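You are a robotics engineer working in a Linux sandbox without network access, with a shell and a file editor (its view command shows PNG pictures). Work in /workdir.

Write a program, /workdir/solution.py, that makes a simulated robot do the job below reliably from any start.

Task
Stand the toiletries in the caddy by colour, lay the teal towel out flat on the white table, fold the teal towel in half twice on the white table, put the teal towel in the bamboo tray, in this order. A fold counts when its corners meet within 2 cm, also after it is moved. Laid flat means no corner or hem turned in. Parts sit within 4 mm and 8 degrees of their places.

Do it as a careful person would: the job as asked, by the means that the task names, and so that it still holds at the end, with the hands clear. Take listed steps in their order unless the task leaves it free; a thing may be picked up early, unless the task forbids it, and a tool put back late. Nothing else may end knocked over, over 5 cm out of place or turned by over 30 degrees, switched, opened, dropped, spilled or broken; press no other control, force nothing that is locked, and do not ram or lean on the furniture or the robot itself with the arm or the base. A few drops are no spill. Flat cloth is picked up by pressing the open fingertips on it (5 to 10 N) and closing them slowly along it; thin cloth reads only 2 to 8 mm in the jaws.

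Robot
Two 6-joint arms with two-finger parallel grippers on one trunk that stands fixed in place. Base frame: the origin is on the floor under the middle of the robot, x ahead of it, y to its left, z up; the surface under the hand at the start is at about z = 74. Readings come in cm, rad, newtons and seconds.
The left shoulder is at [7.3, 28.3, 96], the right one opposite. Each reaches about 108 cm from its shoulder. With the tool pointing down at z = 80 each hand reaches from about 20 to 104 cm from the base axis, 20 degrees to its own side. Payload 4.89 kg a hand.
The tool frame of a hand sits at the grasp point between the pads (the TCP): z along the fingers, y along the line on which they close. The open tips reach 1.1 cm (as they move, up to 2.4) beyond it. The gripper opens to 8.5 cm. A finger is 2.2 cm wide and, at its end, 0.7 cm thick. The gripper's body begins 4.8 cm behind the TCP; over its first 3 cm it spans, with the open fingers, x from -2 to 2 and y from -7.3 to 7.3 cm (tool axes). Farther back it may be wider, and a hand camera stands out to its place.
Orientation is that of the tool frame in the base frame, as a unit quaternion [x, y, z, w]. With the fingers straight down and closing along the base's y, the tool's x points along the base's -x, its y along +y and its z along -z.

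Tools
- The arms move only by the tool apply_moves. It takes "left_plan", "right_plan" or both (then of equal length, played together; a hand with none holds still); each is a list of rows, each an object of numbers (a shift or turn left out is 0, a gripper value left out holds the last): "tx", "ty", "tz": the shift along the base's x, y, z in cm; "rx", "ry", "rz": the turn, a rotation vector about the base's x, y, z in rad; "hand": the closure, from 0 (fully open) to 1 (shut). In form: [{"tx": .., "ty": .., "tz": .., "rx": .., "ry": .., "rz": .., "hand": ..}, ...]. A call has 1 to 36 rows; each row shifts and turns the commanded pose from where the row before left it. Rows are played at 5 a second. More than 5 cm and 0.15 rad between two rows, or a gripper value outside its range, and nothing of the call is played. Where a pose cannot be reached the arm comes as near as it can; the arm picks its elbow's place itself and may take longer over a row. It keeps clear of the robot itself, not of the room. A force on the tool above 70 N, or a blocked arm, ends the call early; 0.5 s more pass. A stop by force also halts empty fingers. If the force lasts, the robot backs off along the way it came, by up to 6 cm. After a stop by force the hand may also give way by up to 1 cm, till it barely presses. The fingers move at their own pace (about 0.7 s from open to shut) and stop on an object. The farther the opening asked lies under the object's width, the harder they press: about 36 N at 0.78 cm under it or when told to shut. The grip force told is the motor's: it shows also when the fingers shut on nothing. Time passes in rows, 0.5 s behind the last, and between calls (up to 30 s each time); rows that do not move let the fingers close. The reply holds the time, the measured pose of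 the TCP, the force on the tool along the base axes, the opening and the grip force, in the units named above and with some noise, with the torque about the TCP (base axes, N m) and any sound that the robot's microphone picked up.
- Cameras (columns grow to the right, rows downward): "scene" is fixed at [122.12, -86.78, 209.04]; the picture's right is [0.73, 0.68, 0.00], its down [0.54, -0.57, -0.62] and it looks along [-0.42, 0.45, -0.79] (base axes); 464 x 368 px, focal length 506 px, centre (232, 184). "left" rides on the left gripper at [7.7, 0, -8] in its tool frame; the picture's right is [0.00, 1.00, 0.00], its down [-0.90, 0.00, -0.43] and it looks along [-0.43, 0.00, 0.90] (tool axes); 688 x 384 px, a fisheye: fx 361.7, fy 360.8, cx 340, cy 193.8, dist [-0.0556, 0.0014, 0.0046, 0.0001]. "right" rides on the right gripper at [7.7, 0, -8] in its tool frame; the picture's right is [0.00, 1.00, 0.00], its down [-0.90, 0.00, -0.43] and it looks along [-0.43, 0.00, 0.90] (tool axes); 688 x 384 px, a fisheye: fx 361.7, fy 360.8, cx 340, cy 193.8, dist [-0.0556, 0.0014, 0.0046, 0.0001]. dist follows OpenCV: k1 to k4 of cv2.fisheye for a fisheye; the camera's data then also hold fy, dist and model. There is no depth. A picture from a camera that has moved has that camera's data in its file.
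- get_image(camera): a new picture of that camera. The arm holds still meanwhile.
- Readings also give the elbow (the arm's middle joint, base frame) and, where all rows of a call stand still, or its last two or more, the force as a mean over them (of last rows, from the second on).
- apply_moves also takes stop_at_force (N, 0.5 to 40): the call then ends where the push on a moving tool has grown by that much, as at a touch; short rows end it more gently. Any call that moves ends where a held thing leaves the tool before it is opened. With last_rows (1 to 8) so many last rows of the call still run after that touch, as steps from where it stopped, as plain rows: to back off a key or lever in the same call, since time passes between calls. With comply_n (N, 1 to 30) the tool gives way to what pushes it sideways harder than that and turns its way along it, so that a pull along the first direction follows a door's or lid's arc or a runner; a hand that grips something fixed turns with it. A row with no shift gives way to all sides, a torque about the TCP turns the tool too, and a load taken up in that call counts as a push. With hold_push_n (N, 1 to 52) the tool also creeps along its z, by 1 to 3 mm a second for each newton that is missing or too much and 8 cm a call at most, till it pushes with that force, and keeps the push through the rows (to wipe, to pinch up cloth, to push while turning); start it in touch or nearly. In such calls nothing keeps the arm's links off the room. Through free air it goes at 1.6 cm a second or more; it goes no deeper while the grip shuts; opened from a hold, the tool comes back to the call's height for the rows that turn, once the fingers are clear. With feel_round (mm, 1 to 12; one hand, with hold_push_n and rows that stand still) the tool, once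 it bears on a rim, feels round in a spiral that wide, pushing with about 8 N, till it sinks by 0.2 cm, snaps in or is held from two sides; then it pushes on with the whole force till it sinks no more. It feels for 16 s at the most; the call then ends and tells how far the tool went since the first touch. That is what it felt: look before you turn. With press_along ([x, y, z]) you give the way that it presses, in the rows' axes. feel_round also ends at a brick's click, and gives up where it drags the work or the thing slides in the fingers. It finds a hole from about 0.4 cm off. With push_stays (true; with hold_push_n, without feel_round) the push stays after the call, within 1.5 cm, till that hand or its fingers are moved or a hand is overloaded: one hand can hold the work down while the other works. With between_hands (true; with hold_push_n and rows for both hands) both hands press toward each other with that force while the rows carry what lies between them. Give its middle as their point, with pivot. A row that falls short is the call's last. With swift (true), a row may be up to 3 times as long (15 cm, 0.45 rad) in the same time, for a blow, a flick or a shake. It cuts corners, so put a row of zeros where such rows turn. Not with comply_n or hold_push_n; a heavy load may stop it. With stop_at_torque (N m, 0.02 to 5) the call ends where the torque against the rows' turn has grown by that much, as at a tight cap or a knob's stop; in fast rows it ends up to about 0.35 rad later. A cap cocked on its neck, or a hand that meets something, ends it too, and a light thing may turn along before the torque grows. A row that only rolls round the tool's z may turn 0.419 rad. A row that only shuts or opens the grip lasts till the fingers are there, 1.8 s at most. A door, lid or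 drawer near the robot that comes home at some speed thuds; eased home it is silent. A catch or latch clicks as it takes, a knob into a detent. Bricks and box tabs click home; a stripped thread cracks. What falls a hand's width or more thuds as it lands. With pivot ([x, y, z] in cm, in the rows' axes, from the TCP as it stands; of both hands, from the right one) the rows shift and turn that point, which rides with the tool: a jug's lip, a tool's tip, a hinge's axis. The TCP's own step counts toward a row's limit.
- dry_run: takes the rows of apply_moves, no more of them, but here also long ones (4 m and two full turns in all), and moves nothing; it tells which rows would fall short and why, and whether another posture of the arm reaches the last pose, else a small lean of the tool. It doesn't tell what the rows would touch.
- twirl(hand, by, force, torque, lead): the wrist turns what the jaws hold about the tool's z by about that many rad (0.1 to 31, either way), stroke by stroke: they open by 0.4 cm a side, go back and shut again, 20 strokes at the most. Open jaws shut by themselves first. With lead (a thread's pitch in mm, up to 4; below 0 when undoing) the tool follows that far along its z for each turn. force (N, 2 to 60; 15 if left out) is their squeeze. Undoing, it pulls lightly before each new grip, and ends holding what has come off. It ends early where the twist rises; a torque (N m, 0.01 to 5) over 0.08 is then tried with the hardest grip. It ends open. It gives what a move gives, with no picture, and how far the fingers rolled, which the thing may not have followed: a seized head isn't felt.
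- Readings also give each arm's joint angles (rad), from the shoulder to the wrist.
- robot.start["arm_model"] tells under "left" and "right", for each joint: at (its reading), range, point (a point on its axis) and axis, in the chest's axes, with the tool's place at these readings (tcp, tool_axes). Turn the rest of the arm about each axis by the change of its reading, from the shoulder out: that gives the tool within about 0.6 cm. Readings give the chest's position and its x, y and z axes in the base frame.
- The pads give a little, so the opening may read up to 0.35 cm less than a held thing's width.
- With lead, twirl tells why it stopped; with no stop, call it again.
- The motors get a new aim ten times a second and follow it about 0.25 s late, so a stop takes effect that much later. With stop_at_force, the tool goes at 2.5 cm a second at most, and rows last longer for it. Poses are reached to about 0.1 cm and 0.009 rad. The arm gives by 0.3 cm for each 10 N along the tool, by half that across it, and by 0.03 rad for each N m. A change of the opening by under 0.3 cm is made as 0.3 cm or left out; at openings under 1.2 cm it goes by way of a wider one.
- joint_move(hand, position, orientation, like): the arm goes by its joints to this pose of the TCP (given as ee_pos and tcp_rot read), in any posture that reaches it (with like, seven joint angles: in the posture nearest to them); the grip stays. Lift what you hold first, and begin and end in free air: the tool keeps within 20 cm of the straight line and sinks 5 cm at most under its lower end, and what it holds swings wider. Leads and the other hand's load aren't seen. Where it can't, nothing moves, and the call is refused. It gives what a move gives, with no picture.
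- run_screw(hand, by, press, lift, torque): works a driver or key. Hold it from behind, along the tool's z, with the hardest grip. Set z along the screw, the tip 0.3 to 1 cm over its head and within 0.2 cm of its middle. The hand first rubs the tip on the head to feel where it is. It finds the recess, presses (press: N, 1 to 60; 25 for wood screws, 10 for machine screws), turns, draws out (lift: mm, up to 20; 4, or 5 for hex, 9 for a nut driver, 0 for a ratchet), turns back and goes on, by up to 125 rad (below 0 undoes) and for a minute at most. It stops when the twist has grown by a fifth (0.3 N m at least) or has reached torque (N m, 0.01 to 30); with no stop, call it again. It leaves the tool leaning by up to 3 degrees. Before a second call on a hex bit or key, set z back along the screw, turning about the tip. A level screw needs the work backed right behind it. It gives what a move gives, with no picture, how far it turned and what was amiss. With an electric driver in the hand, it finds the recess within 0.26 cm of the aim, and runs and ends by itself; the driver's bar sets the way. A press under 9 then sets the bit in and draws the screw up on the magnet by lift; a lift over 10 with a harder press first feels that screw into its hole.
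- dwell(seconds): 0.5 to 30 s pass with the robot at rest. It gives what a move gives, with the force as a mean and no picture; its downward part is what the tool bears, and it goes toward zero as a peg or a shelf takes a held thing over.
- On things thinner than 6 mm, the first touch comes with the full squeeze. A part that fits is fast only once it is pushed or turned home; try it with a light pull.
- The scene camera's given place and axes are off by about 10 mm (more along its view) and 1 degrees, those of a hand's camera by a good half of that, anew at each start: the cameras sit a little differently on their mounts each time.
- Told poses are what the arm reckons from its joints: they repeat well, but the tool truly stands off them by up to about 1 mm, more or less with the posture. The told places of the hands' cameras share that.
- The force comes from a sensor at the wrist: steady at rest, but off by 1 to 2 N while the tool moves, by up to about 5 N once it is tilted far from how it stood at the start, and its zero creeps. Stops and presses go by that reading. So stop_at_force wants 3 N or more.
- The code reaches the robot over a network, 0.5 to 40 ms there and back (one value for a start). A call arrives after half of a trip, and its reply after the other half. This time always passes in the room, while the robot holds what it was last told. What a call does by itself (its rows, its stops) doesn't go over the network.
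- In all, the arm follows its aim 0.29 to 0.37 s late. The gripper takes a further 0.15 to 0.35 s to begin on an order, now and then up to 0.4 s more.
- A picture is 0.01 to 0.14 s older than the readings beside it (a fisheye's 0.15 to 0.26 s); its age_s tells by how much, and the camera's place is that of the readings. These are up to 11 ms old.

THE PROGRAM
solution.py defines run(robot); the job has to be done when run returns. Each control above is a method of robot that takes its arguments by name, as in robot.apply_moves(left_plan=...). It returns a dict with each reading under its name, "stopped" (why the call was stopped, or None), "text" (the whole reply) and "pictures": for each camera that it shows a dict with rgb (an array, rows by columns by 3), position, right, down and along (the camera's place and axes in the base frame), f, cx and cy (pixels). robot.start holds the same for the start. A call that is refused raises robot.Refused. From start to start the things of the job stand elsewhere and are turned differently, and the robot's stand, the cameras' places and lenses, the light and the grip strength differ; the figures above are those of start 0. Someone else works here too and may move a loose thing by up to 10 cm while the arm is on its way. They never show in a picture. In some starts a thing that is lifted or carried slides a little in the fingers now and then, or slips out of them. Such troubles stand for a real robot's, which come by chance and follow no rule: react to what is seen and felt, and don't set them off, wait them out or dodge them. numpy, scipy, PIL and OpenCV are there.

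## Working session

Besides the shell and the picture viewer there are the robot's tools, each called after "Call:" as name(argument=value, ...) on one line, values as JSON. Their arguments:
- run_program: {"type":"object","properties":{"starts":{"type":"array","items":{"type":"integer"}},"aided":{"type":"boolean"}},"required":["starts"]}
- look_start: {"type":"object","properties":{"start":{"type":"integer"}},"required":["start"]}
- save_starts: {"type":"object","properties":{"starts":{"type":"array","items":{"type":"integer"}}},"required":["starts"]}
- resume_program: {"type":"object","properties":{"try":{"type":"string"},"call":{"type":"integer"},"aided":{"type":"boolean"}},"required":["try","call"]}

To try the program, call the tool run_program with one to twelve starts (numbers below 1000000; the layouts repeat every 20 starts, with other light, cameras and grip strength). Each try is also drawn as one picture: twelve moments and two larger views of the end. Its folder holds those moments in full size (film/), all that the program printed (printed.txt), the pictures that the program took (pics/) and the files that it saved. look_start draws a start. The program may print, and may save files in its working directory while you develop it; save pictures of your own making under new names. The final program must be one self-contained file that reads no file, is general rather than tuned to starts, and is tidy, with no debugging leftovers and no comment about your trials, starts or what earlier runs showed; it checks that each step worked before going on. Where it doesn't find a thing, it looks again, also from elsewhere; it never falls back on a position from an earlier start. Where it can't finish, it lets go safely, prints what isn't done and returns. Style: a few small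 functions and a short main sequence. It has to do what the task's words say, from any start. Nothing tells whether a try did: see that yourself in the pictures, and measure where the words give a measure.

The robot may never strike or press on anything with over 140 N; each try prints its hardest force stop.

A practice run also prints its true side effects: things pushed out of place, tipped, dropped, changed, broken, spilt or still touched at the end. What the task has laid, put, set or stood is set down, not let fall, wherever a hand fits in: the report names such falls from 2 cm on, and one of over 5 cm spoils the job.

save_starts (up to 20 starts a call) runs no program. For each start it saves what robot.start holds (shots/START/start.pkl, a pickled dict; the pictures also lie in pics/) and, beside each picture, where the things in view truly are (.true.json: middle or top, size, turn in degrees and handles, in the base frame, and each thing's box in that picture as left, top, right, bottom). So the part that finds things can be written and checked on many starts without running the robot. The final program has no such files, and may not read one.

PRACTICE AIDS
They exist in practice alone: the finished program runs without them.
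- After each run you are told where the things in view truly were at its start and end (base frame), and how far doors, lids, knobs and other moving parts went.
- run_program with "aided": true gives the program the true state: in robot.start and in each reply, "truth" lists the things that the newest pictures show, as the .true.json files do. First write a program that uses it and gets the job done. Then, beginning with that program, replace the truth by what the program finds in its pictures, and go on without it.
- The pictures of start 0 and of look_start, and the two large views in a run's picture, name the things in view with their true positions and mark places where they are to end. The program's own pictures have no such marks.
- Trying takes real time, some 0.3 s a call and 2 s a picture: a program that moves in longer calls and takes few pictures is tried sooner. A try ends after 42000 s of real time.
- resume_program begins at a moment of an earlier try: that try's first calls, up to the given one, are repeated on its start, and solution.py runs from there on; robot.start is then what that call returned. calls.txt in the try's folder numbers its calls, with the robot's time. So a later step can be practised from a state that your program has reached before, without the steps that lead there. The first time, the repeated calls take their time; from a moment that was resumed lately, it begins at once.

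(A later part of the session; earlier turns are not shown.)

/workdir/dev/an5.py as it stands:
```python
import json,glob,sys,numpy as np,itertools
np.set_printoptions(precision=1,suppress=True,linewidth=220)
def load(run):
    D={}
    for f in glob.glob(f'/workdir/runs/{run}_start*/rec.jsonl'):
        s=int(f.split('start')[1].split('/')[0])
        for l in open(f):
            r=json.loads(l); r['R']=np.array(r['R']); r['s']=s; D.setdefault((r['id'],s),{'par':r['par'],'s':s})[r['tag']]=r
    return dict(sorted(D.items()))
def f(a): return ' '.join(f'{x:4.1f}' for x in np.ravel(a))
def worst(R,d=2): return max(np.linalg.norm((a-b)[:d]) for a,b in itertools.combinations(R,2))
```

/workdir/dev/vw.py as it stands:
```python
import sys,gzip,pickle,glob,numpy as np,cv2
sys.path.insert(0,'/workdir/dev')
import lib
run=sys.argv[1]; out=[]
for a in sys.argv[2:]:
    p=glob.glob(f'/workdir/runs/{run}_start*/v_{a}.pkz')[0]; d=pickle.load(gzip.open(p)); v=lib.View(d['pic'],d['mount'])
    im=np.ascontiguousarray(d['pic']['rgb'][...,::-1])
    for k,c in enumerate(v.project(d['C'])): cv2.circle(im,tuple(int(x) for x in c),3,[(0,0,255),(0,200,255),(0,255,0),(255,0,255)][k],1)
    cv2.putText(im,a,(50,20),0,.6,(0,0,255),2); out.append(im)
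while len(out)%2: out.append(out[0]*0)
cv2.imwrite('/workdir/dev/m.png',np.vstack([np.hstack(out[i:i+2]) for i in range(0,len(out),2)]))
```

Call:
run_program(starts=[32,33,34,35,36,37,38,39,40,41,42,43], aided=true)

```text
start 32: the program ran to its end; ended at 2677 s after 1481 calls; force stops 0; side effects: none; picture: runs/015_start32/film.png
truly, at the start (base frame, cm): caddy middle [41.6, 44.9, 75.8], turned -94.0 degrees; shampoo miniature middle [56.9, 37.8, 79.0], turned -107.0 degrees; shower gel miniature middle [69.2, 25.2, 78.6], turned -72.0 degrees; lotion miniature middle [43.2, 24.3, 78.4], turned 14.0 degrees; after-sun miniature middle [73.5, 46.3, 78.2], turned -161.0 degrees; wrapped soap middle [71.0, 18.6, 77.3], turned -175.0 degrees; teal towel middle [47.2, -4.0, 76.2], its own corners [[43.4, 6.6, 74.6], [39.3, -4.0, 74.4], [37.2, -15.6, 74.6], [48.4, 4.4, 78.3]], 28% lying open; white table top [65.0, 0.0, 74.0], turned -90.0 degrees; bamboo tray top [50.0, -37.5, 74.5], turned -90.0 degrees; round vase middle [90.0, 45.0, 81.6], turned -90.0 degrees; bamboo tray middle [50.0, -37.5, 75.2], turned -90.0 degrees
truly, at the end (base frame, cm): caddy middle [41.6, 44.9, 75.8], turned -94.0 degrees; shampoo miniature middle [42.2, 54.8, 79.8], turned -32.0 degrees; shower gel miniature middle [41.9, 49.8, 79.4], turned -12.0 degrees; lotion miniature middle [41.6, 44.8, 79.2], turned 73.0 degrees; after-sun miniature middle [41.3, 39.9, 79.0], turned -160.0 degrees; wrapped soap middle [41.0, 35.0, 78.1], turned -93.0 degrees; teal towel middle [50.8, -36.1, 75.9], its own corners [[61.0, -43.6, 74.8], [62.8, -39.7, 75.7], [55.6, -39.5, 75.9], [60.2, -39.7, 76.0]], 29% lying open; white table top [65.0, 0.0, 74.0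], turned -90.0 degrees; bamboo tray top [49.7, -38.0, 74.5], turned -91.0 degrees; bamboo tray middle [49.7, -38.0, 75.2], turned -91.0 degrees

start 33: the program ran to its end; ended at 2507 s after 1467 calls; force stops 0; side effects: none; picture: runs/015_start33/film.png
truly, at the start (base frame, cm): caddy middle [37.6, 19.9, 75.8], turned 90.0 degrees; shampoo miniature middle [70.8, 22.2, 79.0], turned -5.0 degrees; shower gel miniature middle [54.2, 38.2, 78.6], turned 139.0 degrees; lotion miniature middle [54.2, 13.8, 78.4], turned 4.0 degrees; after-sun miniature middle [28.5, 25.1, 78.2], turned 3.0 degrees; wrapped soap middle [62.9, 14.2, 77.3], turned -7.0 degrees; teal towel middle [41.0, -12.7, 76.1], its own corners [[37.1, -1.3, 74.6], [32.9, -10.7, 74.6], [32.2, -26.5, 74.3], [41.3, -4.1, 80.0]], 27% lying open; white table top [60.0, -10.0, 74.0], turned -90.0 degrees; bamboo tray top [45.0, -47.5, 74.5], turned -90.0 degrees; round vase middle [85.0, 35.0, 81.6], turned -90.0 degrees; bamboo tray middle [45.0, -47.5, 75.2], turned -90.0 degrees
truly, at the end (base frame, cm): caddy middle [37.6, 19.9, 75.8], turned 90.0 degrees; shampoo miniature middle [37.7, 9.9, 79.8], turned -5.0 degrees; shower gel miniature middle [37.7, 14.9, 79.4], turned 139.0 degrees; lotion miniature middle [37.6, 20.0, 79.2], turned 4.0 degrees; after-sun miniature middle [37.6, 24.9, 79.0], turned 3.0 degrees; wrapped soap middle [37.6, 30.0, 78.1], turned -90.0 degrees; teal towel middle [46.4, -44.9, 76.1], its own corners [[55.5, -40.5, 76.3], [53.9, -37.7, 74.8], [53.8, -37.4, 75.3], [54.8, -37.5, 75.4]], 25% lying open; white table top [60.0, -10.0, 74.0], turned -90.0 degrees; bamboo tray top [45.2, -47.5, 74.5], turned -90.0 degrees; bamboo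 tray middle [45.2, -47.5, 75.2], turned -90.0 degrees

start 34: the program ran to its end; ended at 2665 s after 1473 calls; force stops 0; side effects: none; picture: runs/015_start34/film.png
truly, at the start (base frame, cm): caddy middle [38.6, 25.8, 75.8], turned -98.0 degrees; shampoo miniature middle [49.2, 46.4, 79.0], turned 36.0 degrees; shower gel miniature middle [63.6, 18.8, 78.6], turned -164.0 degrees; lotion miniature middle [52.3, 23.4, 78.4], turned 63.0 degrees; after-sun miniature middle [50.7, 29.2, 78.2], turned -147.0 degrees; wrapped soap middle [71.9, 40.4, 77.3], turned -139.0 degrees; teal towel middle [46.5, -10.5, 76.0], its own corners [[44.8, 0.8, 74.5], [38.9, -7.9, 74.7], [33.7, -19.9, 74.4], [48.7, -2.3, 80.0]], 28% lying open; white table top [65.0, -5.0, 74.0], turned -90.0 degrees; bamboo tray top [50.0, -42.5, 74.5], turned -90.0 degrees; bamboo tray middle [50.0, -42.5, 75.2], turned -90.0 degrees; round vase middle [90.0, 40.0, 81.6], turned -90.0 degrees
truly, at the end (base frame, cm): caddy middle [38.6, 25.8, 75.8], turned -98.0 degrees; shampoo miniature middle [40.1, 35.7, 79.8], turned 112.0 degrees; shower gel miniature middle [39.3, 30.7, 79.4], turned -104.0 degrees; lotion miniature middle [38.6, 25.7, 79.2], turned 123.0 degrees; after-sun miniature middle [37.9, 20.8, 79.0], turned -147.0 degrees; wrapped soap middle [37.2, 15.8, 78.1], turned -98.0 degrees; teal towel middle [64.5, 5.1, 74.7], its own corners [[86.0, 5.5, 74.3], [86.0, 6.5, 75.0], [46.3, 16.6, 74.7], [45.7, 13.1, 74.3]], 51% lying open; white table top [65.0, -5.0, 74.0], turned -90.0 degrees; bamboo tray top [50.0, -42.5, 74.5], turned -90.0 degrees

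start 35: the program ran to its end; ended at 2373 s after 1359 calls; force stops 0; side effects: none; picture: runs/015_start35/film.png
truly, at the start (base frame, cm): caddy middle [35.9, 23.6, 75.8], turned 73.0 degrees; shampoo miniature middle [43.0, 54.0, 79.0], turned -27.0 degrees; shower gel miniature middle [62.9, 21.8, 78.6], turned 152.0 degrees; lotion miniature middle [54.5, 48.1, 78.4], turned 148.0 degrees; after-sun miniature middle [63.9, 36.9, 78.2], turned -28.0 degrees; wrapped soap middle [48.6, 28.1, 77.3], turned -134.0 degrees; teal towel middle [42.4, -7.0, 76.1], its own corners [[43.0, 4.2, 74.3], [34.8, -3.6, 74.7], [28.5, -12.4, 74.3], [45.7, 0.1, 79.7]], 27% lying open; white table top [60.0, 0.0, 74.0], turned -90.0 degrees; bamboo tray top [45.0, -37.5, 74.5], turned -90.0 degrees; round vase middle [85.0, 45.0, 81.6], turned -90.0 degrees; bamboo tray middle [45.0, -37.5, 75.2], turned -90.0 degrees
truly, at the end (base frame, cm): caddy middle [35.9, 23.6, 75.8], turned 73.0 degrees; shampoo miniature middle [32.9, 14.1, 79.8], turned 18.0 degrees; shower gel miniature middle [34.5, 18.8, 79.4], turned -163.0 degrees; lotion miniature middle [35.9, 23.6, 79.2], turned -168.0 degrees; after-sun miniature middle [37.5, 28.4, 79.0], turned 32.0 degrees; wrapped soap middle [38.9, 33.1, 78.1], turned -108.0 degrees; teal towel middle [44.7, -37.6, 76.2], its own corners [[36.1, -43.8, 76.0], [36.7, -45.5, 76.8], [37.3, -45.2, 74.9], [31.6, -41.4, 74.8]], 26% lying open; white table top [60.0, 0.0, 74.0], turned -90.0 degrees; bamboo tray top [45.0, -37.6, 74.5], turned -90.0 degrees; bamboo tray middle [45.0, -37.6, 75.2], turned -90.0 degrees

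start 36: the program ran to its end; ended at 2531 s after 1412 calls; force stops 0; side effects: none; picture: runs/015_start36/film.png
truly, at the start (base frame, cm): caddy middle [41.8, 47.5, 75.8], turned -91.0 degrees; shampoo miniature middle [77.9, 39.7, 79.0], turned 52.0 degrees; shower gel miniature middle [70.7, 54.0, 78.6], turned 146.0 degrees; lotion miniature middle [51.6, 29.8, 78.4], turned -58.0 degrees; after-sun miniature middle [33.8, 45.5, 78.2], turned 17.0 degrees; wrapped soap middle [50.2, 45.2, 77.3], turned 47.0 degrees; teal towel middle [49.8, 5.5, 76.3], its own corners [[45.8, 17.0, 74.5], [41.6, 7.5, 74.6], [41.2, -7.9, 74.9], [50.1, 14.2, 79.8]], 26% lying open; white table top [65.0, 5.0, 74.0], turned -90.0 degrees; bamboo tray top [50.0, -32.5, 74.5], turned -90.0 degrees; round vase middle [90.0, 50.0, 81.6], turned -90.0 degrees; bamboo tray middle [50.0, -32.5, 75.2], turned -90.0 degrees
truly, at the end (base frame, cm): caddy middle [41.8, 47.4, 75.8], turned -91.0 degrees; shampoo miniature middle [42.1, 57.4, 79.8], turned 52.0 degrees; shower gel miniature middle [42.0, 52.5, 79.4], turned -154.0 degrees; lotion miniature middle [41.8, 47.4, 79.2], turned 2.0 degrees; after-sun miniature middle [41.7, 42.4, 79.0], turned 16.0 degrees; wrapped soap middle [41.6, 37.5, 78.1], turned 89.0 degrees; teal towel middle [53.6, 3.9, 74.7], its own corners [[56.6, 24.6, 74.3], [60.3, 24.5, 74.3], [58.8, -17.0, 74.7], [56.2, -16.5, 74.3]], 50% lying open; white table top [65.0, 5.0, 74.0], turned -90.0 degrees; bamboo tray top [50.0, -32.5, 74.5], turned -90.0 degrees

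start 37: the program ran to its end; ended at 2753 s after 1589 calls; force stops 0; side effects: none; picture: runs/015_start37/film.png
truly, at the start (base frame, cm): caddy middle [39.9, 25.9, 75.8], turned 76.0 degrees; shampoo miniature middle [62.0, 23.1, 79.0], turned 150.0 degrees; shower gel miniature middle [51.2, 21.9, 78.6], turned 76.0 degrees; lotion miniature middle [57.8, 39.2, 78.4], turned 145.0 degrees; after-sun miniature middle [36.5, 51.5, 78.2], turned 94.0 degrees; wrapped soap middle [69.8, 41.1, 77.3], turned -163.0 degrees; teal towel middle [45.8, -7.4, 76.1], its own corners [[41.9, 4.0, 74.6], [37.6, -5.4, 74.6], [36.6, -21.0, 74.3], [45.8, 1.1, 80.1]], 28% lying open; white table top [60.0, 0.0, 74.0], turned -90.0 degrees; bamboo tray top [45.0, -37.5, 74.5], turned -90.0 degrees
truly, at the end (base frame, cm): caddy middle [39.9, 25.9, 75.8], turned 76.0 degrees; shampoo miniature middle [37.5, 16.3, 79.8], turned -150.0 degrees; shower gel miniature middle [38.6, 21.0, 79.4], turned 137.0 degrees; lotion miniature middle [39.8, 25.9, 79.2], turned -169.0 degrees; after-sun miniature middle [41.1, 30.9, 79.0], turned 155.0 degrees; wrapped soap middle [42.4, 35.6, 78.1], turned -104.0 degrees; teal towel middle [44.4, -4.5, 75.5], its own corners [[53.9, -3.2, 75.5], [55.5, 0.9, 74.6], [53.8, 4.9, 74.3], [53.2, -5.2, 75.3]], 30% lying open; white table top [60.0, 0.0, 74.0], turned -90.0 degrees; bamboo tray top [45.0, -37.5, 74.5], turned -90.0 degrees

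start 38: the program ran to its end; ended at 2581 s after 1484 calls; force stops 0; side effects: none; picture: runs/015_start38/film.png
truly, at the start (base frame, cm): caddy middle [45.3, 37.3, 75.8], turned 89.0 degrees; shampoo miniature middle [63.8, 43.8, 79.0], turned -124.0 degrees; shower gel miniature middle [62.3, 27.2, 78.6], turned 53.0 degrees; lotion miniature middle [68.7, 8.4, 78.4], turned -4.0 degrees; after-sun miniature middle [41.3, 17.1, 78.2], turned 111.0 degrees; wrapped soap middle [74.8, 24.5, 77.3], turned -31.0 degrees; teal towel middle [49.2, -9.2, 76.1], its own corners [[43.7, 0.8, 74.5], [41.0, -10.1, 74.5], [40.0, -21.0, 74.6], [45.9, -1.0, 79.2]], 28% lying open; white table top [65.0, -5.0, 74.0], turned -90.0 degrees; bamboo tray top [50.0, -42.5, 74.5], turned -90.0 degrees; round vase middle [90.0, 40.0, 81.6], turned -90.0 degrees
truly, at the end (base frame, cm): caddy middle [45.3, 37.3, 75.8], turned 89.0 degrees; shampoo miniature middle [45.1, 27.3, 79.8], turned -124.0 degrees; shower gel miniature middle [45.2, 32.3, 79.4], turned 54.0 degrees; lotion miniature middle [45.3, 37.3, 79.2], turned -4.0 degrees; after-sun miniature middle [45.4, 42.3, 79.0], turned 111.0 degrees; wrapped soap middle [45.5, 47.4, 78.1], turned -91.0 degrees; teal towel middle [60.7, -12.4, 75.5], its own corners [[62.1, -1.4, 74.6], [58.8, -1.6, 75.2], [57.1, 0.5, 74.3], [61.6, -2.0, 74.3]], 27% lying open; white table top [65.0, -5.0, 74.0], turned -90.0 degrees; bamboo tray top [50.0, -42.5, 74.5], turned -90.0 degrees; bamboo tray middle [50.0, -42.5, 75.2], turned -90.0 degrees

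start 39: the program ran to its end; ended at 2588 s after 1440 calls; force stops 0; side effects: none; picture: runs/015_start39/film.png
truly, at the start (base frame, cm): caddy middle [36.2, 18.3, 75.8], turned 101.0 degrees; shampoo miniature middle [67.4, 18.5, 79.0], turned 14.0 degrees; shower gel miniature middle [33.1, 35.6, 78.6], turned 6.0 degrees; lotion miniature middle [38.4, 42.8, 78.4], turned 138.0 degrees; after-sun miniature middle [70.0, 11.6, 78.2], turned -110.0 degrees; wrapped soap middle [48.5, 31.6, 77.3], turned -83.0 degrees; teal towel middle [41.1, -14.2, 76.1], its own corners [[38.1, -2.3, 74.6], [33.4, -11.2, 74.7], [27.9, -25.6, 74.3], [42.5, -6.1, 80.1]], 28% lying open; white table top [60.0, -10.0, 74.0], turned -90.0 degrees; bamboo tray top [45.0, -47.5, 74.5], turned -90.0 degrees; round vase middle [85.0, 35.0, 81.6], turned -90.0 degrees; bamboo tray middle [45.0, -47.5, 75.2], turned -90.0 degrees
truly, at the end (base frame, cm): caddy middle [36.2, 18.3, 75.8], turned 101.0 degrees; shampoo miniature middle [38.1, 8.4, 79.8], turned 14.0 degrees; shower gel miniature middle [37.2, 13.4, 79.4], turned 6.0 degrees; lotion miniature middle [36.2, 18.3, 79.2], turned 139.0 degrees; after-sun miniature middle [35.3, 23.1, 79.0], turned -110.0 degrees; wrapped soap middle [34.2, 28.1, 78.1], turned -79.0 degrees; teal towel middle [60.4, -6.7, 75.4], its own corners [[59.9, -22.0, 74.8], [59.3, -21.7, 74.3], [73.5, 3.6, 74.3], [73.9, 2.9, 74.7]], 37% lying open; white table top [60.0, -10.0, 74.0], turned -90.0 degrees; bamboo tray top [45.0, -47.5, 74.5], turned -90.0 degrees

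start 40: the program ran to its end; ended at 2762 s after 1618 calls; force stops 0; side effects: none; picture: runs/015_start40/film.png
truly, at the start (base frame, cm): caddy middle [53.5, 26.5, 75.8], turned -87.0 degrees; shampoo miniature middle [44.2, 26.5, 79.0], turned -8.0 degrees; shower gel miniature middle [38.0, 17.0, 78.6], turned -147.0 degrees; lotion miniature middle [75.9, 38.1, 78.4], turned -94.0 degrees; after-sun miniature middle [61.9, 33.8, 78.2], turned 87.0 degrees; wrapped soap middle [68.6, 44.4, 77.3], turned 148.0 degrees; teal towel middle [53.4, -20.9, 76.0], its own corners [[47.6, -11.0, 74.5], [45.4, -21.9, 74.6], [45.0, -33.8, 74.7], [49.4, -13.0, 79.0]], 28% lying open; white table top [70.0, -10.0, 74.0], turned -90.0 degrees; bamboo tray top [55.0, -47.5, 74.5], turned -90.0 degrees; bamboo tray middle [55.0, -47.5, 75.2], turned -90.0 degrees
truly, at the end (base frame, cm): caddy middle [53.7, 26.5, 75.8], turned -88.0 degrees; shampoo miniature middle [53.4, 36.6, 79.8], turned -6.0 degrees; shower gel miniature middle [53.5, 31.5, 79.4], turned -148.0 degrees; lotion miniature middle [53.7, 26.5, 79.2], turned -95.0 degrees; after-sun miniature middle [53.9, 21.5, 79.0], turned 86.0 degrees; wrapped soap middle [54.0, 16.5, 78.1], turned -88.0 degrees; teal towel middle [54.7, -46.1, 76.7], its own corners [[61.3, -40.9, 75.4], [58.8, -45.2, 74.8], [63.0, -40.5, 74.8], [60.3, -40.1, 75.3]], 21% lying open; white table top [70.0, -10.0, 74.0], turned -90.0 degrees; bamboo tray top [55.0, -47.5, 74.5], turned -90.0 degrees; bamboo tray middle [55.0, -47.5, 75.2], turned -90.0 degrees

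start 41: the program ran to its end; ended at 2740 s after 1617 calls; force stops 0; side effects: none; picture: runs/015_start41/film.png
truly, at the start (base frame, cm): caddy middle [34.2, 19.7, 75.8], turned -91.0 degrees; shampoo miniature middle [64.4, 23.7, 79.0], turned 173.0 degrees; shower gel miniature middle [54.0, 11.5, 78.6], turned -138.0 degrees; lotion miniature middle [48.0, 21.2, 78.4], turned 62.0 degrees; after-sun miniature middle [63.2, 41.1, 78.2], turned 49.0 degrees; wrapped soap middle [54.4, 24.6, 77.3], turned 26.0 degrees; teal towel middle [36.4, -13.0, 75.9], its own corners [[33.9, -2.1, 74.5], [28.9, -11.0, 74.5], [25.1, -24.7, 74.6], [38.5, -4.5, 80.1]], 29% lying open; white table top [55.0, -10.0, 74.0], turned -90.0 degrees; bamboo tray top [40.0, -47.5, 74.5], turned -90.0 degrees; round vase middle [80.0, 35.0, 81.6], turned -90.0 degrees
truly, at the end (base frame, cm): caddy middle [34.2, 19.7, 75.8], turned -91.0 degrees; shampoo miniature middle [34.4, 29.7, 79.8], turned 173.0 degrees; shower gel miniature middle [34.3, 24.6, 79.4], turned -78.0 degrees; lotion miniature middle [34.2, 19.7, 79.2], turned 62.0 degrees; after-sun miniature middle [34.2, 14.6, 79.0], turned 49.0 degrees; wrapped soap middle [34.2, 9.6, 78.1], turned 89.0 degrees; teal towel middle [42.3, 1.5, 75.3], its own corners [[32.0, 4.2, 75.4], [43.0, 14.0, 74.3], [41.7, 8.0, 74.3], [28.6, 3.0, 74.7]], 33% lying open; white table top [55.0, -10.0, 74.0], turned -90.0 degrees; bamboo tray top [40.0, -47.5, 74.5], turned -90.0 degrees

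start 42: the program ran to its end; ended at 2240 s after 1272 calls; force stops 0; side effects: none; picture: runs/015_start42/film.png
truly, at the start (base frame, cm): caddy middle [44.2, 20.3, 75.8], turned 98.0 degrees; shampoo miniature middle [65.4, 16.1, 79.0], turned -45.0 degrees; shower gel miniature middle [70.0, 40.9, 78.6], turned 157.0 degrees; lotion miniature middle [46.0, 39.8, 78.4], turned 160.0 degrees; after-sun miniature middle [63.5, 31.2, 78.2], turned -31.0 degrees; wrapped soap middle [69.6, 24.4, 77.3], turned 23.0 degrees; teal towel middle [48.5, -7.3, 76.1], its own corners [[44.6, 4.2, 74.6], [40.4, -5.2, 74.6], [39.0, -21.0, 74.3], [48.9, 1.2, 80.0]], 27% lying open; white table top [65.0, -5.0, 74.0], turned -90.0 degrees; bamboo tray top [50.0, -42.5, 74.5], turned -90.0 degrees; bamboo tray middle [50.0, -42.5, 75.2], turned -90.0 degrees; round vase middle [90.0, 40.0, 81.6], turned -90.0 degrees
truly, at the end (base frame, cm): caddy middle [44.2, 20.3, 75.8], turned 98.0 degrees; shampoo miniature middle [45.6, 10.3, 79.8], turned -46.0 degrees; shower gel miniature middle [45.0, 15.3, 79.4], turned 157.0 degrees; lotion miniature middle [44.3, 20.2, 79.2], turned 160.0 degrees; after-sun miniature middle [43.5, 25.2, 79.0], turned -31.0 degrees; wrapped soap middle [42.9, 30.1, 78.1], turned 98.0 degrees; teal towel middle [57.0, -7.9, 75.5], its own corners [[60.3, 3.6, 74.3], [60.2, 1.3, 75.4], [58.1, 1.3, 75.4], [66.7, 1.0, 74.3]], 30% lying open; white table top [65.0, -5.0, 74.0], turned -90.0 degrees; bamboo tray top [50.1, -42.5, 74.5], turned -90.0 degrees

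start 43: the program ran to its end; ended at 2491 s after 1447 calls; force stops 0; side effects: none; picture: runs/015_start43/film.png
truly, at the start (base frame, cm): caddy middle [31.3, 33.1, 75.8], turned -94.0 degrees; shampoo miniature middle [39.9, 31.1, 79.0], turned 78.0 degrees; shower gel miniature middle [39.6, 21.0, 78.6], turned -76.0 degrees; lotion miniature middle [44.7, 41.4, 78.4], turned 16.0 degrees; after-sun miniature middle [60.2, 23.8, 78.2], turned -50.0 degrees; wrapped soap middle [46.5, 34.1, 77.3], turned 143.0 degrees; teal towel middle [36.4, -10.7, 76.0], its own corners [[33.3, 0.6, 74.5], [28.5, -8.8, 74.7], [24.1, -21.8, 74.7], [37.1, -2.4, 79.8]], 30% lying open; white table top [55.0, -5.0, 74.0], turned -90.0 degrees; bamboo tray top [40.0, -42.5, 74.5], turned -90.0 degrees; round vase middle [80.0, 40.0, 81.6], turned -90.0 degrees; bamboo tray middle [40.0, -42.5, 75.2], turned -90.0 degrees
truly, at the end (base frame, cm): caddy middle [31.3, 33.1, 75.8], turned -94.0 degrees; shampoo miniature middle [32.2, 43.1, 79.8], turned 138.0 degrees; shower gel miniature middle [31.8, 38.1, 79.4], turned -16.0 degrees; lotion miniature middle [31.3, 33.1, 79.2], turned 75.0 degrees; after-sun miniature middle [30.9, 28.2, 79.0], turned -50.0 degrees; wrapped soap middle [30.5, 23.2, 78.1], turned 86.0 degrees; teal towel middle [59.2, -4.0, 74.7], its own corners [[72.3, 12.3, 74.3], [75.4, 10.4, 74.3], [54.0, -24.8, 74.7], [51.0, -22.9, 74.3]], 51% lying open; white table top [55.0, -5.0, 74.0], turned -90.0 degrees; bamboo tray top [40.1, -42.5, 74.5], turned -90.0 degrees
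```

```bash
cd /workdir; grep -h -A6 TROUBLE runs/015_start*/log.txt | cut -c1-160 | head -20; grep -h wall runs/015_start*/log.txt | tr '\n' ' '; cat > dev/an7.py <<'E'
import sys; sys.path.insert(0,'/workdir/dev')
from an5 import *
D=load(sys.argv[1]); what=sys.argv[2]
def g(a): return ' '.join(f'{x:.1f}' for x in np.ravel(a))
def b1(r): R=r['R']; return g((R[1]-R[0])[:2])+'|'+g((R[3]-R[2])[:2])
def b2(r): R=r['R']; return g(R[1:,0])+'|'+g(R[1:,1])
def zz(r): R=r['R']; return g(R[0,2]-R[1:,2])+'|'+g(R[1:,1])
if what=='1':
    for X in (0,1):
        A=np.array([np.r_[(d['1done']['R'][1]-d['1done']['R'][0])[:2],(d['1done']['R'][3]-d['1done']['R'][2])[:2]] for d in D.values() if '1done' in d and d['par']['X']==X])
        print(X,len(A),A.mean(0),A.std(0),np.sort(np.maximum(np.hypot(*A[:,:2].T),np.hypot(*A[:,2:].T))))
    print(np.bincount([d['0done']['tries'] for d in D.values()]),len(D))
for (i,s),d in D.items():
    P=d['par']; Q=P['Q2']
    if what==P['kind'] and '2done' in d:
        b=d['2before']['R']; pre=g([b[1,0]-b[0,0],b[2,0]-b[3,0],b[1,1]-b[0,1],b[2,1]-b[3,1]])
        if what[0]=='B': print(i,Q['opening'],Q['force'],Q['gap'],'g',g(d['2pinched']['g']),'pre',pre,'UP',zz(d['2up']),'DN',b2(d['2down']),'END',b2(d['2done']),'W',g(worst(d['2done']['R'])))
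        else: print(i,*[Q[k] for k in ('opening','force','gap','margin','side','arc','smooth')],'g',g(d['2pinched']['g'] if Q['gap'] else d['2pinched']['w']),'pre',pre,'H',g(d['2half']['R'][1,:2]),'DN',g(d['2down']['R'][1:,0]),'END',b2(d['2done']),'W',g(worst(d['2done']['R'])))
E
python dev/an7.py 015 1; for k in BYc BYh BX; do echo $k; python dev/an7.py 015 $k; done
```

```text
1481/2677 wall 10517 1467/2507 wall 10157 1473/2665 wall 10891 1359/2373 wall 9593 1412/2531 wall 9911 1589/2753 wall 11264 1484/2582 wall 10478 1440/2588 wall 10162 1618/2762 wall 10818 1617/2740 wall 11448 1272/2240 wall 9472 1447/2491 wall 9661 0 37 [ 1.7 -0.1  1.6 -0.1] [1.2 0.4 1.2 0.4] [0.5 0.8 1.  1.  1.  1.  1.  1.1 1.1 1.1 1.2 1.2 1.2 1.2 1.2 1.3 1.4 1.4 1.4 1.5 1.6 2.1 2.3 2.7 2.7 2.9 3.4 3.4 3.5 3.5 3.5 3.6 3.6 3.6 3.7 3.8 4.6]
1 25 [0.9 0.1 0.8 0.1] [0.3 0.4 0.4 0.4] [0.6 0.7 0.9 0.9 0.9 0.9 1.  1.  1.  1.  1.  1.  1.1 1.1 1.1 1.2 1.2 1.3 1.3 1.4 1.5 1.5 1.6 1.7 1.8]
[ 0  2  2 12 15 13  4  3  4  2  5] 62
BYc
1 5 6 1.25 g 3.4 pre 0.3 0.2 -1.3 -1.4 UP 2.1 2.4 1.9|-2.3 -3.3 -2.4 DN 5.6 6.9 5.8|-0.4 -1.4 0.2 END 5.6 6.9 5.8|-0.4 -1.4 0.2 W 7.0
8 8 10 1.7 g 1.3 pre -0.2 -0.1 -1.1 -1.2 UP 1.8 -1.2 -1.5|-1.1 0.9 1.9 DN 2.5 1.3 0.5|-1.6 3.2 4.9 END 2.7 1.3 0.6|-1.4 3.2 4.8 W 6.6
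15 5 6 1.25 g 2.8 pre 0.6 0.2 -2.2 -2.3 UP 1.8 2.5 1.3|-1.4 -0.1 -0.5 DN 5.9 7.3 5.4|-2.3 -1.2 -1.1 END 5.9 7.3 5.5|-2.3 -1.2 -1.0 W 7.4
29 6.5 10 1.25 g 3.7 pre -0.3 -0.4 -1.2 -0.5 UP 0.9 0.7 0.3|-0.1 0.6 1.3 DN 4.2 4.1 3.3|0.7 1.1 3.9 END 4.2 4.1 3.3|0.7 1.1 3.9 W 5.1
36 8 6 1.7 g 0.6 pre -0.5 -0.3 -0.6 -2.7 UP 2.2 -0.6 -1.0|-0.8 -0.1 0.4 DN -0.0 -0.0 -0.2|-1.0 -0.1 0.4 END 0.4 0.2 0.0|-1.0 -0.2 0.4 W 1.5
43 5 6 1.25 g 0.4 pre 0.3 0.2 -0.7 -0.7 UP 0.5 0.5 0.1|-0.7 -1.6 -0.9 DN 0.1 28.1 27.7|-0.7 -1.1 -0.4 END -0.0 29.0 28.6|-0.7 -1.0 -0.3 W 29.0
BYh
3 5 10 1.25 g 2.4 pre 0.4 0.3 -0.8 -1.2 UP 1.9 2.8 2.0|-1.7 -2.5 -2.7 DN 3.3 4.3 2.6|-2.1 -2.6 -0.7 END 3.3 4.3 2.6|-2.1 -2.6 -0.7 W 5.0
10 5 10 1.25 g 3.1 pre -0.1 0.1 -0.5 -0.4 UP 2.3 2.5 1.5|-1.7 -2.6 -2.7 DN 3.2 4.1 2.8|-2.0 -3.2 -1.9 END 3.3 4.2 2.9|-1.9 -3.2 -1.8 W 5.3
17 6.5 6 1.7 g 0.8 pre 0.2 0.2 -0.8 -1.2 UP 1.2 1.5 0.6|-0.9 -1.2 -1.3 DN 2.4 2.8 1.5|-0.7 -0.4 0.3 END 2.4 2.8 1.4|-0.6 -0.3 0.4 W 2.8
31 5 6 1.7 g 0.5 pre -0.7 -0.2 -2.0 -1.1 UP 2.8 -0.5 -1.1|-0.9 -1.2 -0.2 DN 3.2 0.1 -2.2|-0.5 -0.7 1.6 END 3.2 0.1 -2.2|-0.5 -0.7 1.6 W 5.7
38 8 6 1.25 g 3.8 pre -0.2 0.2 -1.0 -0.6 UP 1.0 0.8 -0.1|-0.1 0.3 0.9 DN 2.1 2.9 1.8|-0.3 -0.1 1.1 END 2.2 2.9 1.8|-0.2 -0.1 1.1 W 2.9
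45 6.5 10 1.7 g 1.1 pre -0.3 -0.3 -1.0 -0.7 UP 3.6 1.1 -0.2|-0.6 -2.4 -0.6 DN 0.6 2.0 3.8|-0.4 -3.1 -0.7 END 0.6 2.0 3.8|-0.4 -3.1 -0.7 W 3.9
66 8 6 1.25 g 5.8 pre -0.3 -0.6 -1.4 -0.7 UP 2.1 -0.6 -1.0|-1.0 -2.1 -0.5 DN 5.0 2.3 -0.0|-1.3 -1.6 0.8 END 5.0 2.3 0.1|-1.3 -1.6 0.8 W 5.3
BX
5 5 10 1.7 g 0.0 0.7 pre 0.7 0.6 -0.9 -1.7 UP 1.0 1.0 1.0|0.2 5.4 7.0 DN 1.2 12.2 12.6|-0.1 -0.2 1.4 END 1.3 12.2 12.6|-0.1 -0.2 1.4 W 12.7
12 5 6 1.25 g 0.6 1.9 pre 0.6 0.8 -1.1 -1.2 UP 0.4 0.4 0.3|-0.7 -1.3 0.4 DN 0.5 19.7 19.3|-0.8 -4.7 -2.9 END 0.5 19.7 19.3|-0.8 -4.7 -2.9 W 20.2
19 6.5 6 1.25 g 10.6 7.5 pre -0.1 0.1 -1.0 -1.1 UP 2.3 2.5 1.9|-2.0 -2.4 -1.7 DN 4.3 4.7 3.6|-1.8 -2.8 -1.5 END 4.2 4.7 3.6|-1.9 -2.8 -1.5 W 5.4
26 8 10 1.25 g 5.1 4.1 pre -0.0 0.3 -1.0 -1.1 UP 0.6 0.8 0.0|-0.7 -0.7 -0.1 DN 1.9 2.5 1.0|-0.6 -0.9 0.2 END 1.9 2.4 1.0|-0.7 -1.0 0.1 W 2.6
33 5 6 1.7 g 0.0 1.2 pre 0.6 0.8 -0.8 -1.5 UP 0.3 0.3 -0.4|-0.7 -1.2 0.4 DN -0.3 18.4 18.9|-0.7 -19.7 -17.8 END -0.3 19.5 19.9|-0.8 -19.9 -18.1 W 27.9
47 6.5 10 1.25 g 11.0 6.5 pre -0.0 0.3 -1.0 -0.8 UP 0.6 0.5 -1.2|-0.8 0.1 1.7 DN 2.5 2.8 0.6|-0.7 0.1 2.2 END 2.5 2.9 0.6|-0.7 0.1 2.2 W 3.4
54 8 6 1.25 g 3.3 3.3 pre 0.3 0.2 -1.0 -0.7 UP 0.3 0.7 -0.6|-0.6 -0.8 -0.0 DN 1.4 2.2 0.7|-0.1 -0.8 0.3 END 1.4 2.2 0.7|-0.1 -0.9 0.3 W 2.4
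61 6.5 6 1.7 g 0.8 2.4 pre 0.1 -0.0 -0.8 -1.2 UP 0.7 0.4 -0.7|-0.7 -0.6 0.8 DN 2.3 2.5 1.0|-0.8 -0.3 1.1 END 2.2 2.5 1.0|-0.8 -0.4 0.9 W 2.5
```

```bash
cd /workdir; for k in FY FX; do echo $k; python dev/an7.py 015 $k; done
```

```text
FY
0 4.6 7 1.6 1.3 4 0 0.5 g 0.6 pre 0.1 -0.0 -1.1 -0.5 H -10.0 -14.1 DN -10.0 -20.4 -14.8 END -10.0 -20.0 -13.7|-14.1 -10.5 -0.7 W 22.6
7 6 7 1.6 0.3 4 0 0 g 1.9 pre -0.3 -0.2 -1.0 -0.8 H 2.5 -2.8 DN 2.5 -2.8 -1.1 END 2.4 -2.9 -0.8|-2.6 -2.5 -2.1 W 5.3
11 4.6 7 1.25 1.3 4 0 0.5 g 4.4 pre 0.0 -0.5 -1.0 0.3 H 3.7 -6.0 DN 4.0 -2.4 0.1 END 4.1 -2.1 0.2|-5.8 -4.3 -4.3 W 7.1
14 4.6 10 1.25 0.3 4 0 0.5 g 1.8 pre 0.0 0.2 -0.5 -1.1 H 1.9 -3.7 DN 2.0 -6.3 -0.3 END 2.0 -6.3 -0.2|-3.7 -2.7 -2.7 W 8.4
21 6 7 1.25 0.3 4 0 0 g 4.6 pre -0.1 -0.2 -2.7 -2.7 H 4.2 -2.4 DN 4.3 -2.5 -0.5 END 4.2 -2.5 -1.0|-2.5 -0.8 -0.6 W 7.0
25 4.6 10 0 1.3 2.4 0.5 0.5 g 0.9 pre -0.0 0.1 -2.9 -2.7 H 5.7 -3.3 DN 5.8 -2.0 -0.6 END 5.8 -2.2 -0.5|-3.4 0.2 -1.0 W 8.7
32 4.6 7 1.25 0.3 4 0.5 0.5 g 3.3 pre -0.4 -0.5 -1.6 -1.0 H 3.0 -4.9 DN 3.4 -1.2 0.3 END 3.5 -0.8 1.5|-4.9 -4.2 -3.3 W 6.0
35 4.6 10 1.25 1.3 2.4 0 0 g 2.9 pre 0.1 0.0 -0.9 -1.2 H 1.6 -4.4 DN 1.6 -6.3 -2.5 END 1.6 -6.3 -2.6|-4.4 -2.7 -2.4 W 8.1
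39 6 7 0 0.3 2.4 0.5 0.5 g 0.9 pre 0.2 -0.1 -0.9 -1.0 H 6.4 -3.4 DN 6.4 -2.8 -0.1 END 6.4 -3.0 0.1|-3.5 -2.0 -2.0 W 9.5
46 6 10 1.25 1.3 2.4 0.5 0.5 g 5.8 pre -0.2 0.3 -1.2 -1.0 H 1.0 -2.4 DN 1.0 -6.5 -4.4 END 1.0 -6.8 -4.7|-2.4 -2.0 -1.4 W 7.8
49 6 7 1.25 0.3 4 0.5 0.5 g 4.6 pre -0.2 -0.5 -1.1 0.3 H 3.9 -6.6 DN 4.3 -1.2 0.4 END 4.5 -0.7 1.2|-6.8 -5.2 -5.3 W 8.1
53 4.6 7 1.25 0.3 4 0.5 0 g 3.0 pre -0.3 -0.4 -1.5 -1.4 H 1.9 -3.9 DN 1.9 -1.5 -0.8 END 1.9 -1.5 0.6|-3.7 -4.0 -2.2 W 4.3
60 6 7 1.6 0.3 4 0 0 g 1.1 pre 1.2 0.5 -0.2 -1.4 H 1.9 -3.1 DN 1.9 -5.4 -1.9 END 1.9 -5.4 -1.8|-3.1 -2.9 -2.2 W 7.3
FX
2 6 7 1.25 0.3 4 0.5 0.5 g 10.4 9.2 pre -0.2 -0.2 -1.2 -0.9 H 3.9 -1.7 DN 3.9 -2.0 -2.5 END 3.8 -1.5 0.0|-1.6 -2.4 -1.2 W 5.4
6 6 10 1.25 1.3 2.4 0 0.5 g 3.2 3.9 pre -0.1 -0.1 -1.1 -0.8 H 3.1 -1.2 DN 3.2 -8.2 -3.3 END 3.1 -8.5 -2.8|-1.2 -1.6 -0.9 W 11.6
9 4.6 7 0 1.3 2.4 0 0 g 0.7 0.8 pre -0.8 -0.6 -0.6 -0.6 H 3.0 -0.8 DN 2.9 -4.2 -2.2 END 2.7 -4.3 -1.5|-1.2 -1.0 -1.0 W 7.0
13 4.6 10 1.25 1.3 4 0.5 0 g 0.1 2.8 pre -0.6 -0.6 -1.2 0.6 H -0.8 -2.0 DN -0.8 3.6 3.3 END -0.7 3.7 2.9|-1.9 -12.6 -7.9 W 13.1
16 4.6 7 1.25 1.3 2.4 0 0 g 6.3 3.1 pre -0.1 0.0 -1.0 -0.7 H 3.2 -2.0 DN 3.3 -3.3 -1.4 END 3.3 -3.5 0.5|-1.7 -1.9 -1.3 W 6.8
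20 4.6 10 0 0.3 2.4 0 0.5 g 0.8 0.6 pre -0.2 -0.3 -0.9 -0.6 H 4.4 -1.1 DN 4.4 -2.5 -2.1 END 4.5 -2.7 0.5|-0.3 -1.1 -0.5 W 7.2
23 6 10 0 0.3 2.4 0 0.5 g 1.2 1.0 pre 0.5 0.6 -0.4 -1.1 H 2.4 -0.7 DN 2.4 -6.7 -3.7 END 2.3 -7.2 -3.4|-0.8 -1.7 -0.2 W 9.5
27 6 7 1.25 0.3 4 0.5 0.5 g 11.1 10.0 pre 0.0 0.1 -1.0 -0.9 H 3.2 -1.9 DN 3.2 -3.9 -2.3 END 3.2 -2.0 -0.5|-1.9 -1.4 -0.8 W 5.2
30 4.6 10 1.25 1.3 4 0.5 0.5 g 3.2 4.3 pre 0.4 0.3 -0.1 -0.6 H 2.8 -0.8 DN 2.8 -3.9 -0.6 END 2.7 -3.7 -0.7|-0.8 -1.4 -1.1 W 6.4
34 6 7 1.25 0.3 2.4 0 0.5 g 12.2 12.2 pre 0.8 0.8 -1.0 -1.3 H 3.4 -1.8 DN 3.5 -6.0 -2.4 END 3.5 -6.5 -1.8|-1.5 -2.1 -0.7 W 10.0
37 6 10 1.6 0.3 4 0 0.5 g 2.9 2.8 pre 0.0 0.2 -0.7 -0.9 H 1.9 -0.6 DN 1.9 -5.2 -4.4 END 1.9 -5.0 -2.5|-0.7 -1.0 0.1 W 6.9
41 6 10 0 1.3 2.4 0.5 0 g 0.8 0.9 pre -0.1 0.3 -1.0 -0.8 H 1.6 -1.1 DN 1.5 -8.0 -6.0 END 1.5 -8.3 -5.4|-1.1 -1.7 -1.3 W 9.8
44 4.6 7 1.25 0.3 2.4 0 0 g 2.9 2.6 pre 0.3 0.2 -0.8 -0.5 H 3.1 -0.9 DN 3.1 -2.6 -2.3 END 3.1 -2.5 -0.3|-0.9 -1.6 -0.8 W 5.6
48 4.6 10 1.6 0.3 4 0.5 0.5 g 1.2 0.8 pre 0.4 0.2 0.2 -1.0 H 6.7 -2.6 DN 6.7 4.6 6.4 END 5.5 4.2 6.1|-2.5 -12.2 -12.7 W 14.1
58 6 10 0 0.3 4 0 0.5 g 0.9 0.9 pre -0.0 -0.1 -0.5 -0.6 H 6.5 -3.5 DN 6.5 -2.3 -0.4 END 6.4 -2.2 -0.1|-2.6 -2.3 -2.3 W 8.6
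65 6 7 1.6 1.3 2.4 0.5 0.5 g 1.4 1.8 pre -0.9 -0.8 -1.2 -0.3 H 3.9 -1.9 DN 3.9 -6.0 -4.5 END 4.0 -6.1 -4.1|-1.7 -2.3 -1.6 W 10.1
69 4.6 7 1.25 1.3 4 0 0 g 0.1 2.4 pre 0.7 0.8 -0.8 -1.2 H 4.4 3.5 DN 5.3 -6.4 -4.2 END 5.2 -9.6 -12.8|3.3 4.2 5.7 W 18.1
```

```bash
cd /workdir; python - <<'E'
import sys; sys.path.insert(0,'dev')
from an5 import *
D=load('015')
def g(a): return ' '.join(f'{x:.1f}' for x in np.ravel(a))
for (i,s),d in D.items():
    P=d['par'];Q=P['Q2']
    if P['kind']=='FY' and '2done' in d:
        b,p,up,h=[np.array(d[t]['C']) for t in ('2before','2pinched','2up','2half')]; u=-np.array([np.cos(d['2before']['u']),np.sin(d['2before']['u']),0])
        hz=d['2up']['pose'][0][2]
        print(i,Q['opening'],Q['margin'],'moved',g((p-b)@u),'z',g(p[2:,2]-74),'hz',g(d['2pinched']['pose'][0][2]-74),'UP z',g(up[:,2]-hz),'xy1',g(d['2up']['R'][1,:2]),'half',g(d['2half']['R'][1]),g(h[0,2]-74))
print()
for (i,s),d in D.items():
    if '1done' in d and not d['par']['X'] and i<30:
        r=d['1down']; C=np.array(r['C']); u=np.array([np.cos(r['u']),np.sin(r['u'])]); hp=np.mean(r['pose'],0)
        print(i,'from hand',g((C[:,:2]-hp[:2])@u),'z',g(C[:,2]-74),'roll',g(np.array(r['pose'])[:,5]),d['1done']['top'],d['1done']['box'])
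E
python dev/vw.py 015 11_2pinched 11_2up 11_2half 11_2down
```

```text
0 4.6 1.3 moved -1.5 -1.5 0.1 -0.2 z 0.3 1.0 hz 2.0 UP z -37.0 -37.4 -17.5 -4.6 xy1 -6.8 -13.0 half -10.0 -14.1 0.3 0.3
7 6 0.3 moved -1.9 -1.9 1.2 0.6 z 0.3 1.2 hz 2.1 UP z -35.7 -36.9 -1.7 -0.8 xy1 2.0 -2.0 half 2.5 -2.8 0.4 0.4
11 4.6 1.3 moved -1.6 -1.5 0.7 -0.1 z 1.2 2.4 hz 2.2 UP z -36.2 -37.4 -2.2 -0.3 xy1 3.8 -5.3 half 3.7 -6.0 0.3 0.3
14 4.6 0.3 moved -1.9 -1.9 0.9 -0.3 z 0.3 1.8 hz 2.0 UP z -35.6 -36.9 -3.9 -1.4 xy1 3.1 -1.7 half 1.9 -3.7 0.8 0.3
21 6 0.3 moved -2.0 -1.9 -0.6 -0.8 z 0.3 1.5 hz 2.0 UP z -35.8 -36.5 -2.7 -0.8 xy1 2.0 -0.3 half 4.2 -2.4 0.8 0.5
25 4.6 1.3 moved -1.6 -1.5 1.9 0.4 z 0.3 1.5 hz 2.1 UP z -35.0 -36.6 -3.8 -2.0 xy1 0.6 -2.2 half 5.7 -3.3 0.7 0.6
32 4.6 0.3 moved -1.4 -1.4 0.6 -0.4 z 0.7 3.2 hz 2.0 UP z -36.7 -38.1 -1.7 1.1 xy1 1.0 -2.5 half 3.0 -4.9 0.5 0.3
35 4.6 1.3 moved -1.2 -1.2 0.7 0.2 z 0.3 0.6 hz 2.1 UP z -35.1 -36.5 -3.7 -2.3 xy1 0.7 -4.0 half 1.6 -4.4 0.3 0.3
39 6 0.3 moved -2.2 -2.1 0.7 0.3 z 0.5 1.1 hz 2.1 UP z -34.3 -35.6 -2.9 -1.8 xy1 1.8 -3.0 half 6.4 -3.4 0.3 0.3
46 6 1.3 moved -2.3 -2.4 1.8 1.0 z 0.3 0.9 hz 2.0 UP z -34.3 -35.0 -4.4 -2.2 xy1 0.8 -1.9 half 1.0 -2.4 1.1 0.3
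49 6 0.3 moved -1.8 -1.8 -0.7 -0.6 z 0.6 0.9 hz 2.2 UP z -35.9 -37.0 -2.0 -1.2 xy1 2.3 -3.6 half 3.9 -6.6 0.3 0.6
53 4.6 0.3 moved -1.8 -1.7 0.6 -0.7 z 0.3 2.9 hz 2.0 UP z -36.5 -37.9 -2.2 -0.0 xy1 0.1 -2.4 half 1.9 -3.9 0.3 1.1
60 6 0.3 moved -2.6 -2.4 2.4 0.5 z 0.4 2.1 hz 2.0 UP z -35.1 -35.6 -2.9 -1.3 xy1 2.5 -2.6 half 1.9 -3.1 0.7 0.3

0 from hand 10.7 11.2 11.9 13.0 z 0.3 0.9 0.3 1.2 roll -0.7 -0.7 76.9 [41.5, 13.4, 42.5, 13.2]
1 from hand 10.6 12.0 11.0 12.4 z 0.3 0.4 0.3 0.9 roll -0.7 -0.7 77.3 [41.4, 13.9, 42.4, 13.7]
3 from hand 11.8 12.6 10.7 11.9 z 0.3 0.9 0.3 0.9 roll 0.7 0.7 77.2 [42.0, 13.7, 41.7, 14.1]
4 from hand 8.4 10.9 7.4 10.9 z 0.3 0.4 0.3 0.9 roll 0.7 0.7 75.5 [41.4, 12.9, 41.3, 13.7]
7 from hand 10.9 11.9 11.3 12.1 z 0.3 0.8 0.3 0.8 roll -0.7 -0.7 76.6 [41.6, 13.8, 42.1, 13.5]
8 from hand 11.0 12.2 11.2 12.4 z 0.3 0.7 0.5 1.1 roll 0.7 0.7 77.0 [13.5, 41.3, 13.8, 41.8]
10 from hand 11.5 12.1 11.3 11.7 z 0.3 1.5 0.3 1.0 roll -0.7 -0.7 76.8 [13.5, 41.5, 13.1, 42.0]
11 from hand 11.4 12.6 11.2 11.0 z 0.3 0.9 0.3 0.9 roll -0.7 -0.7 77.2 [41.8, 12.9, 41.9, 13.2]
14 from hand 11.1 11.7 11.1 12.1 z 0.3 1.9 0.3 0.8 roll 0.7 0.7 77.4 [13.6, 41.6, 13.9, 41.9]
15 from hand 8.4 10.6 7.8 10.1 z 0.3 0.8 0.3 0.5 roll 0.7 0.7 75.9 [41.9, 13.7, 41.9, 13.7]
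17 from hand 11.0 11.8 11.2 12.5 z 0.3 1.4 0.3 0.7 roll -0.7 -0.7 76.8 [41.8, 13.9, 42.7, 12.9]
18 from hand 11.2 11.2 7.9 11.4 z 0.3 0.8 0.3 0.3 roll -0.7 -0.7 76.4 [41.1, 13.8, 41.9, 12.6]
21 from hand 8.0 10.6 7.8 10.5 z 0.3 0.6 0.3 1.2 roll -0.7 -0.7 75.9 [41.6, 13.0, 41.3, 12.9]
22 from hand 7.5 11.0 8.1 10.4 z 0.3 0.4 0.3 0.6 roll -0.7 -0.7 75.9 [41.4, 12.6, 41.4, 13.6]
24 from hand 8.0 11.3 11.5 11.8 z 0.3 0.3 0.3 0.9 roll -0.7 -0.7 76.4 [13.3, 41.8, 14.1, 41.0]
25 from hand 8.0 10.8 8.1 10.8 z 0.3 0.3 0.3 1.3 roll 0.7 0.7 76.5 [13.7, 41.8, 13.7, 41.8]
28 from hand 7.8 11.6 8.0 11.0 z 0.3 0.3 0.3 0.7 roll -0.7 -0.7 76.3 [13.4, 41.1, 13.5, 41.5]
29 from hand 10.9 12.1 11.4 12.0 z 0.3 1.1 0.5 1.0 roll -0.7 -0.7 77.2 [41.6, 14.0, 42.4, 13.9]
```

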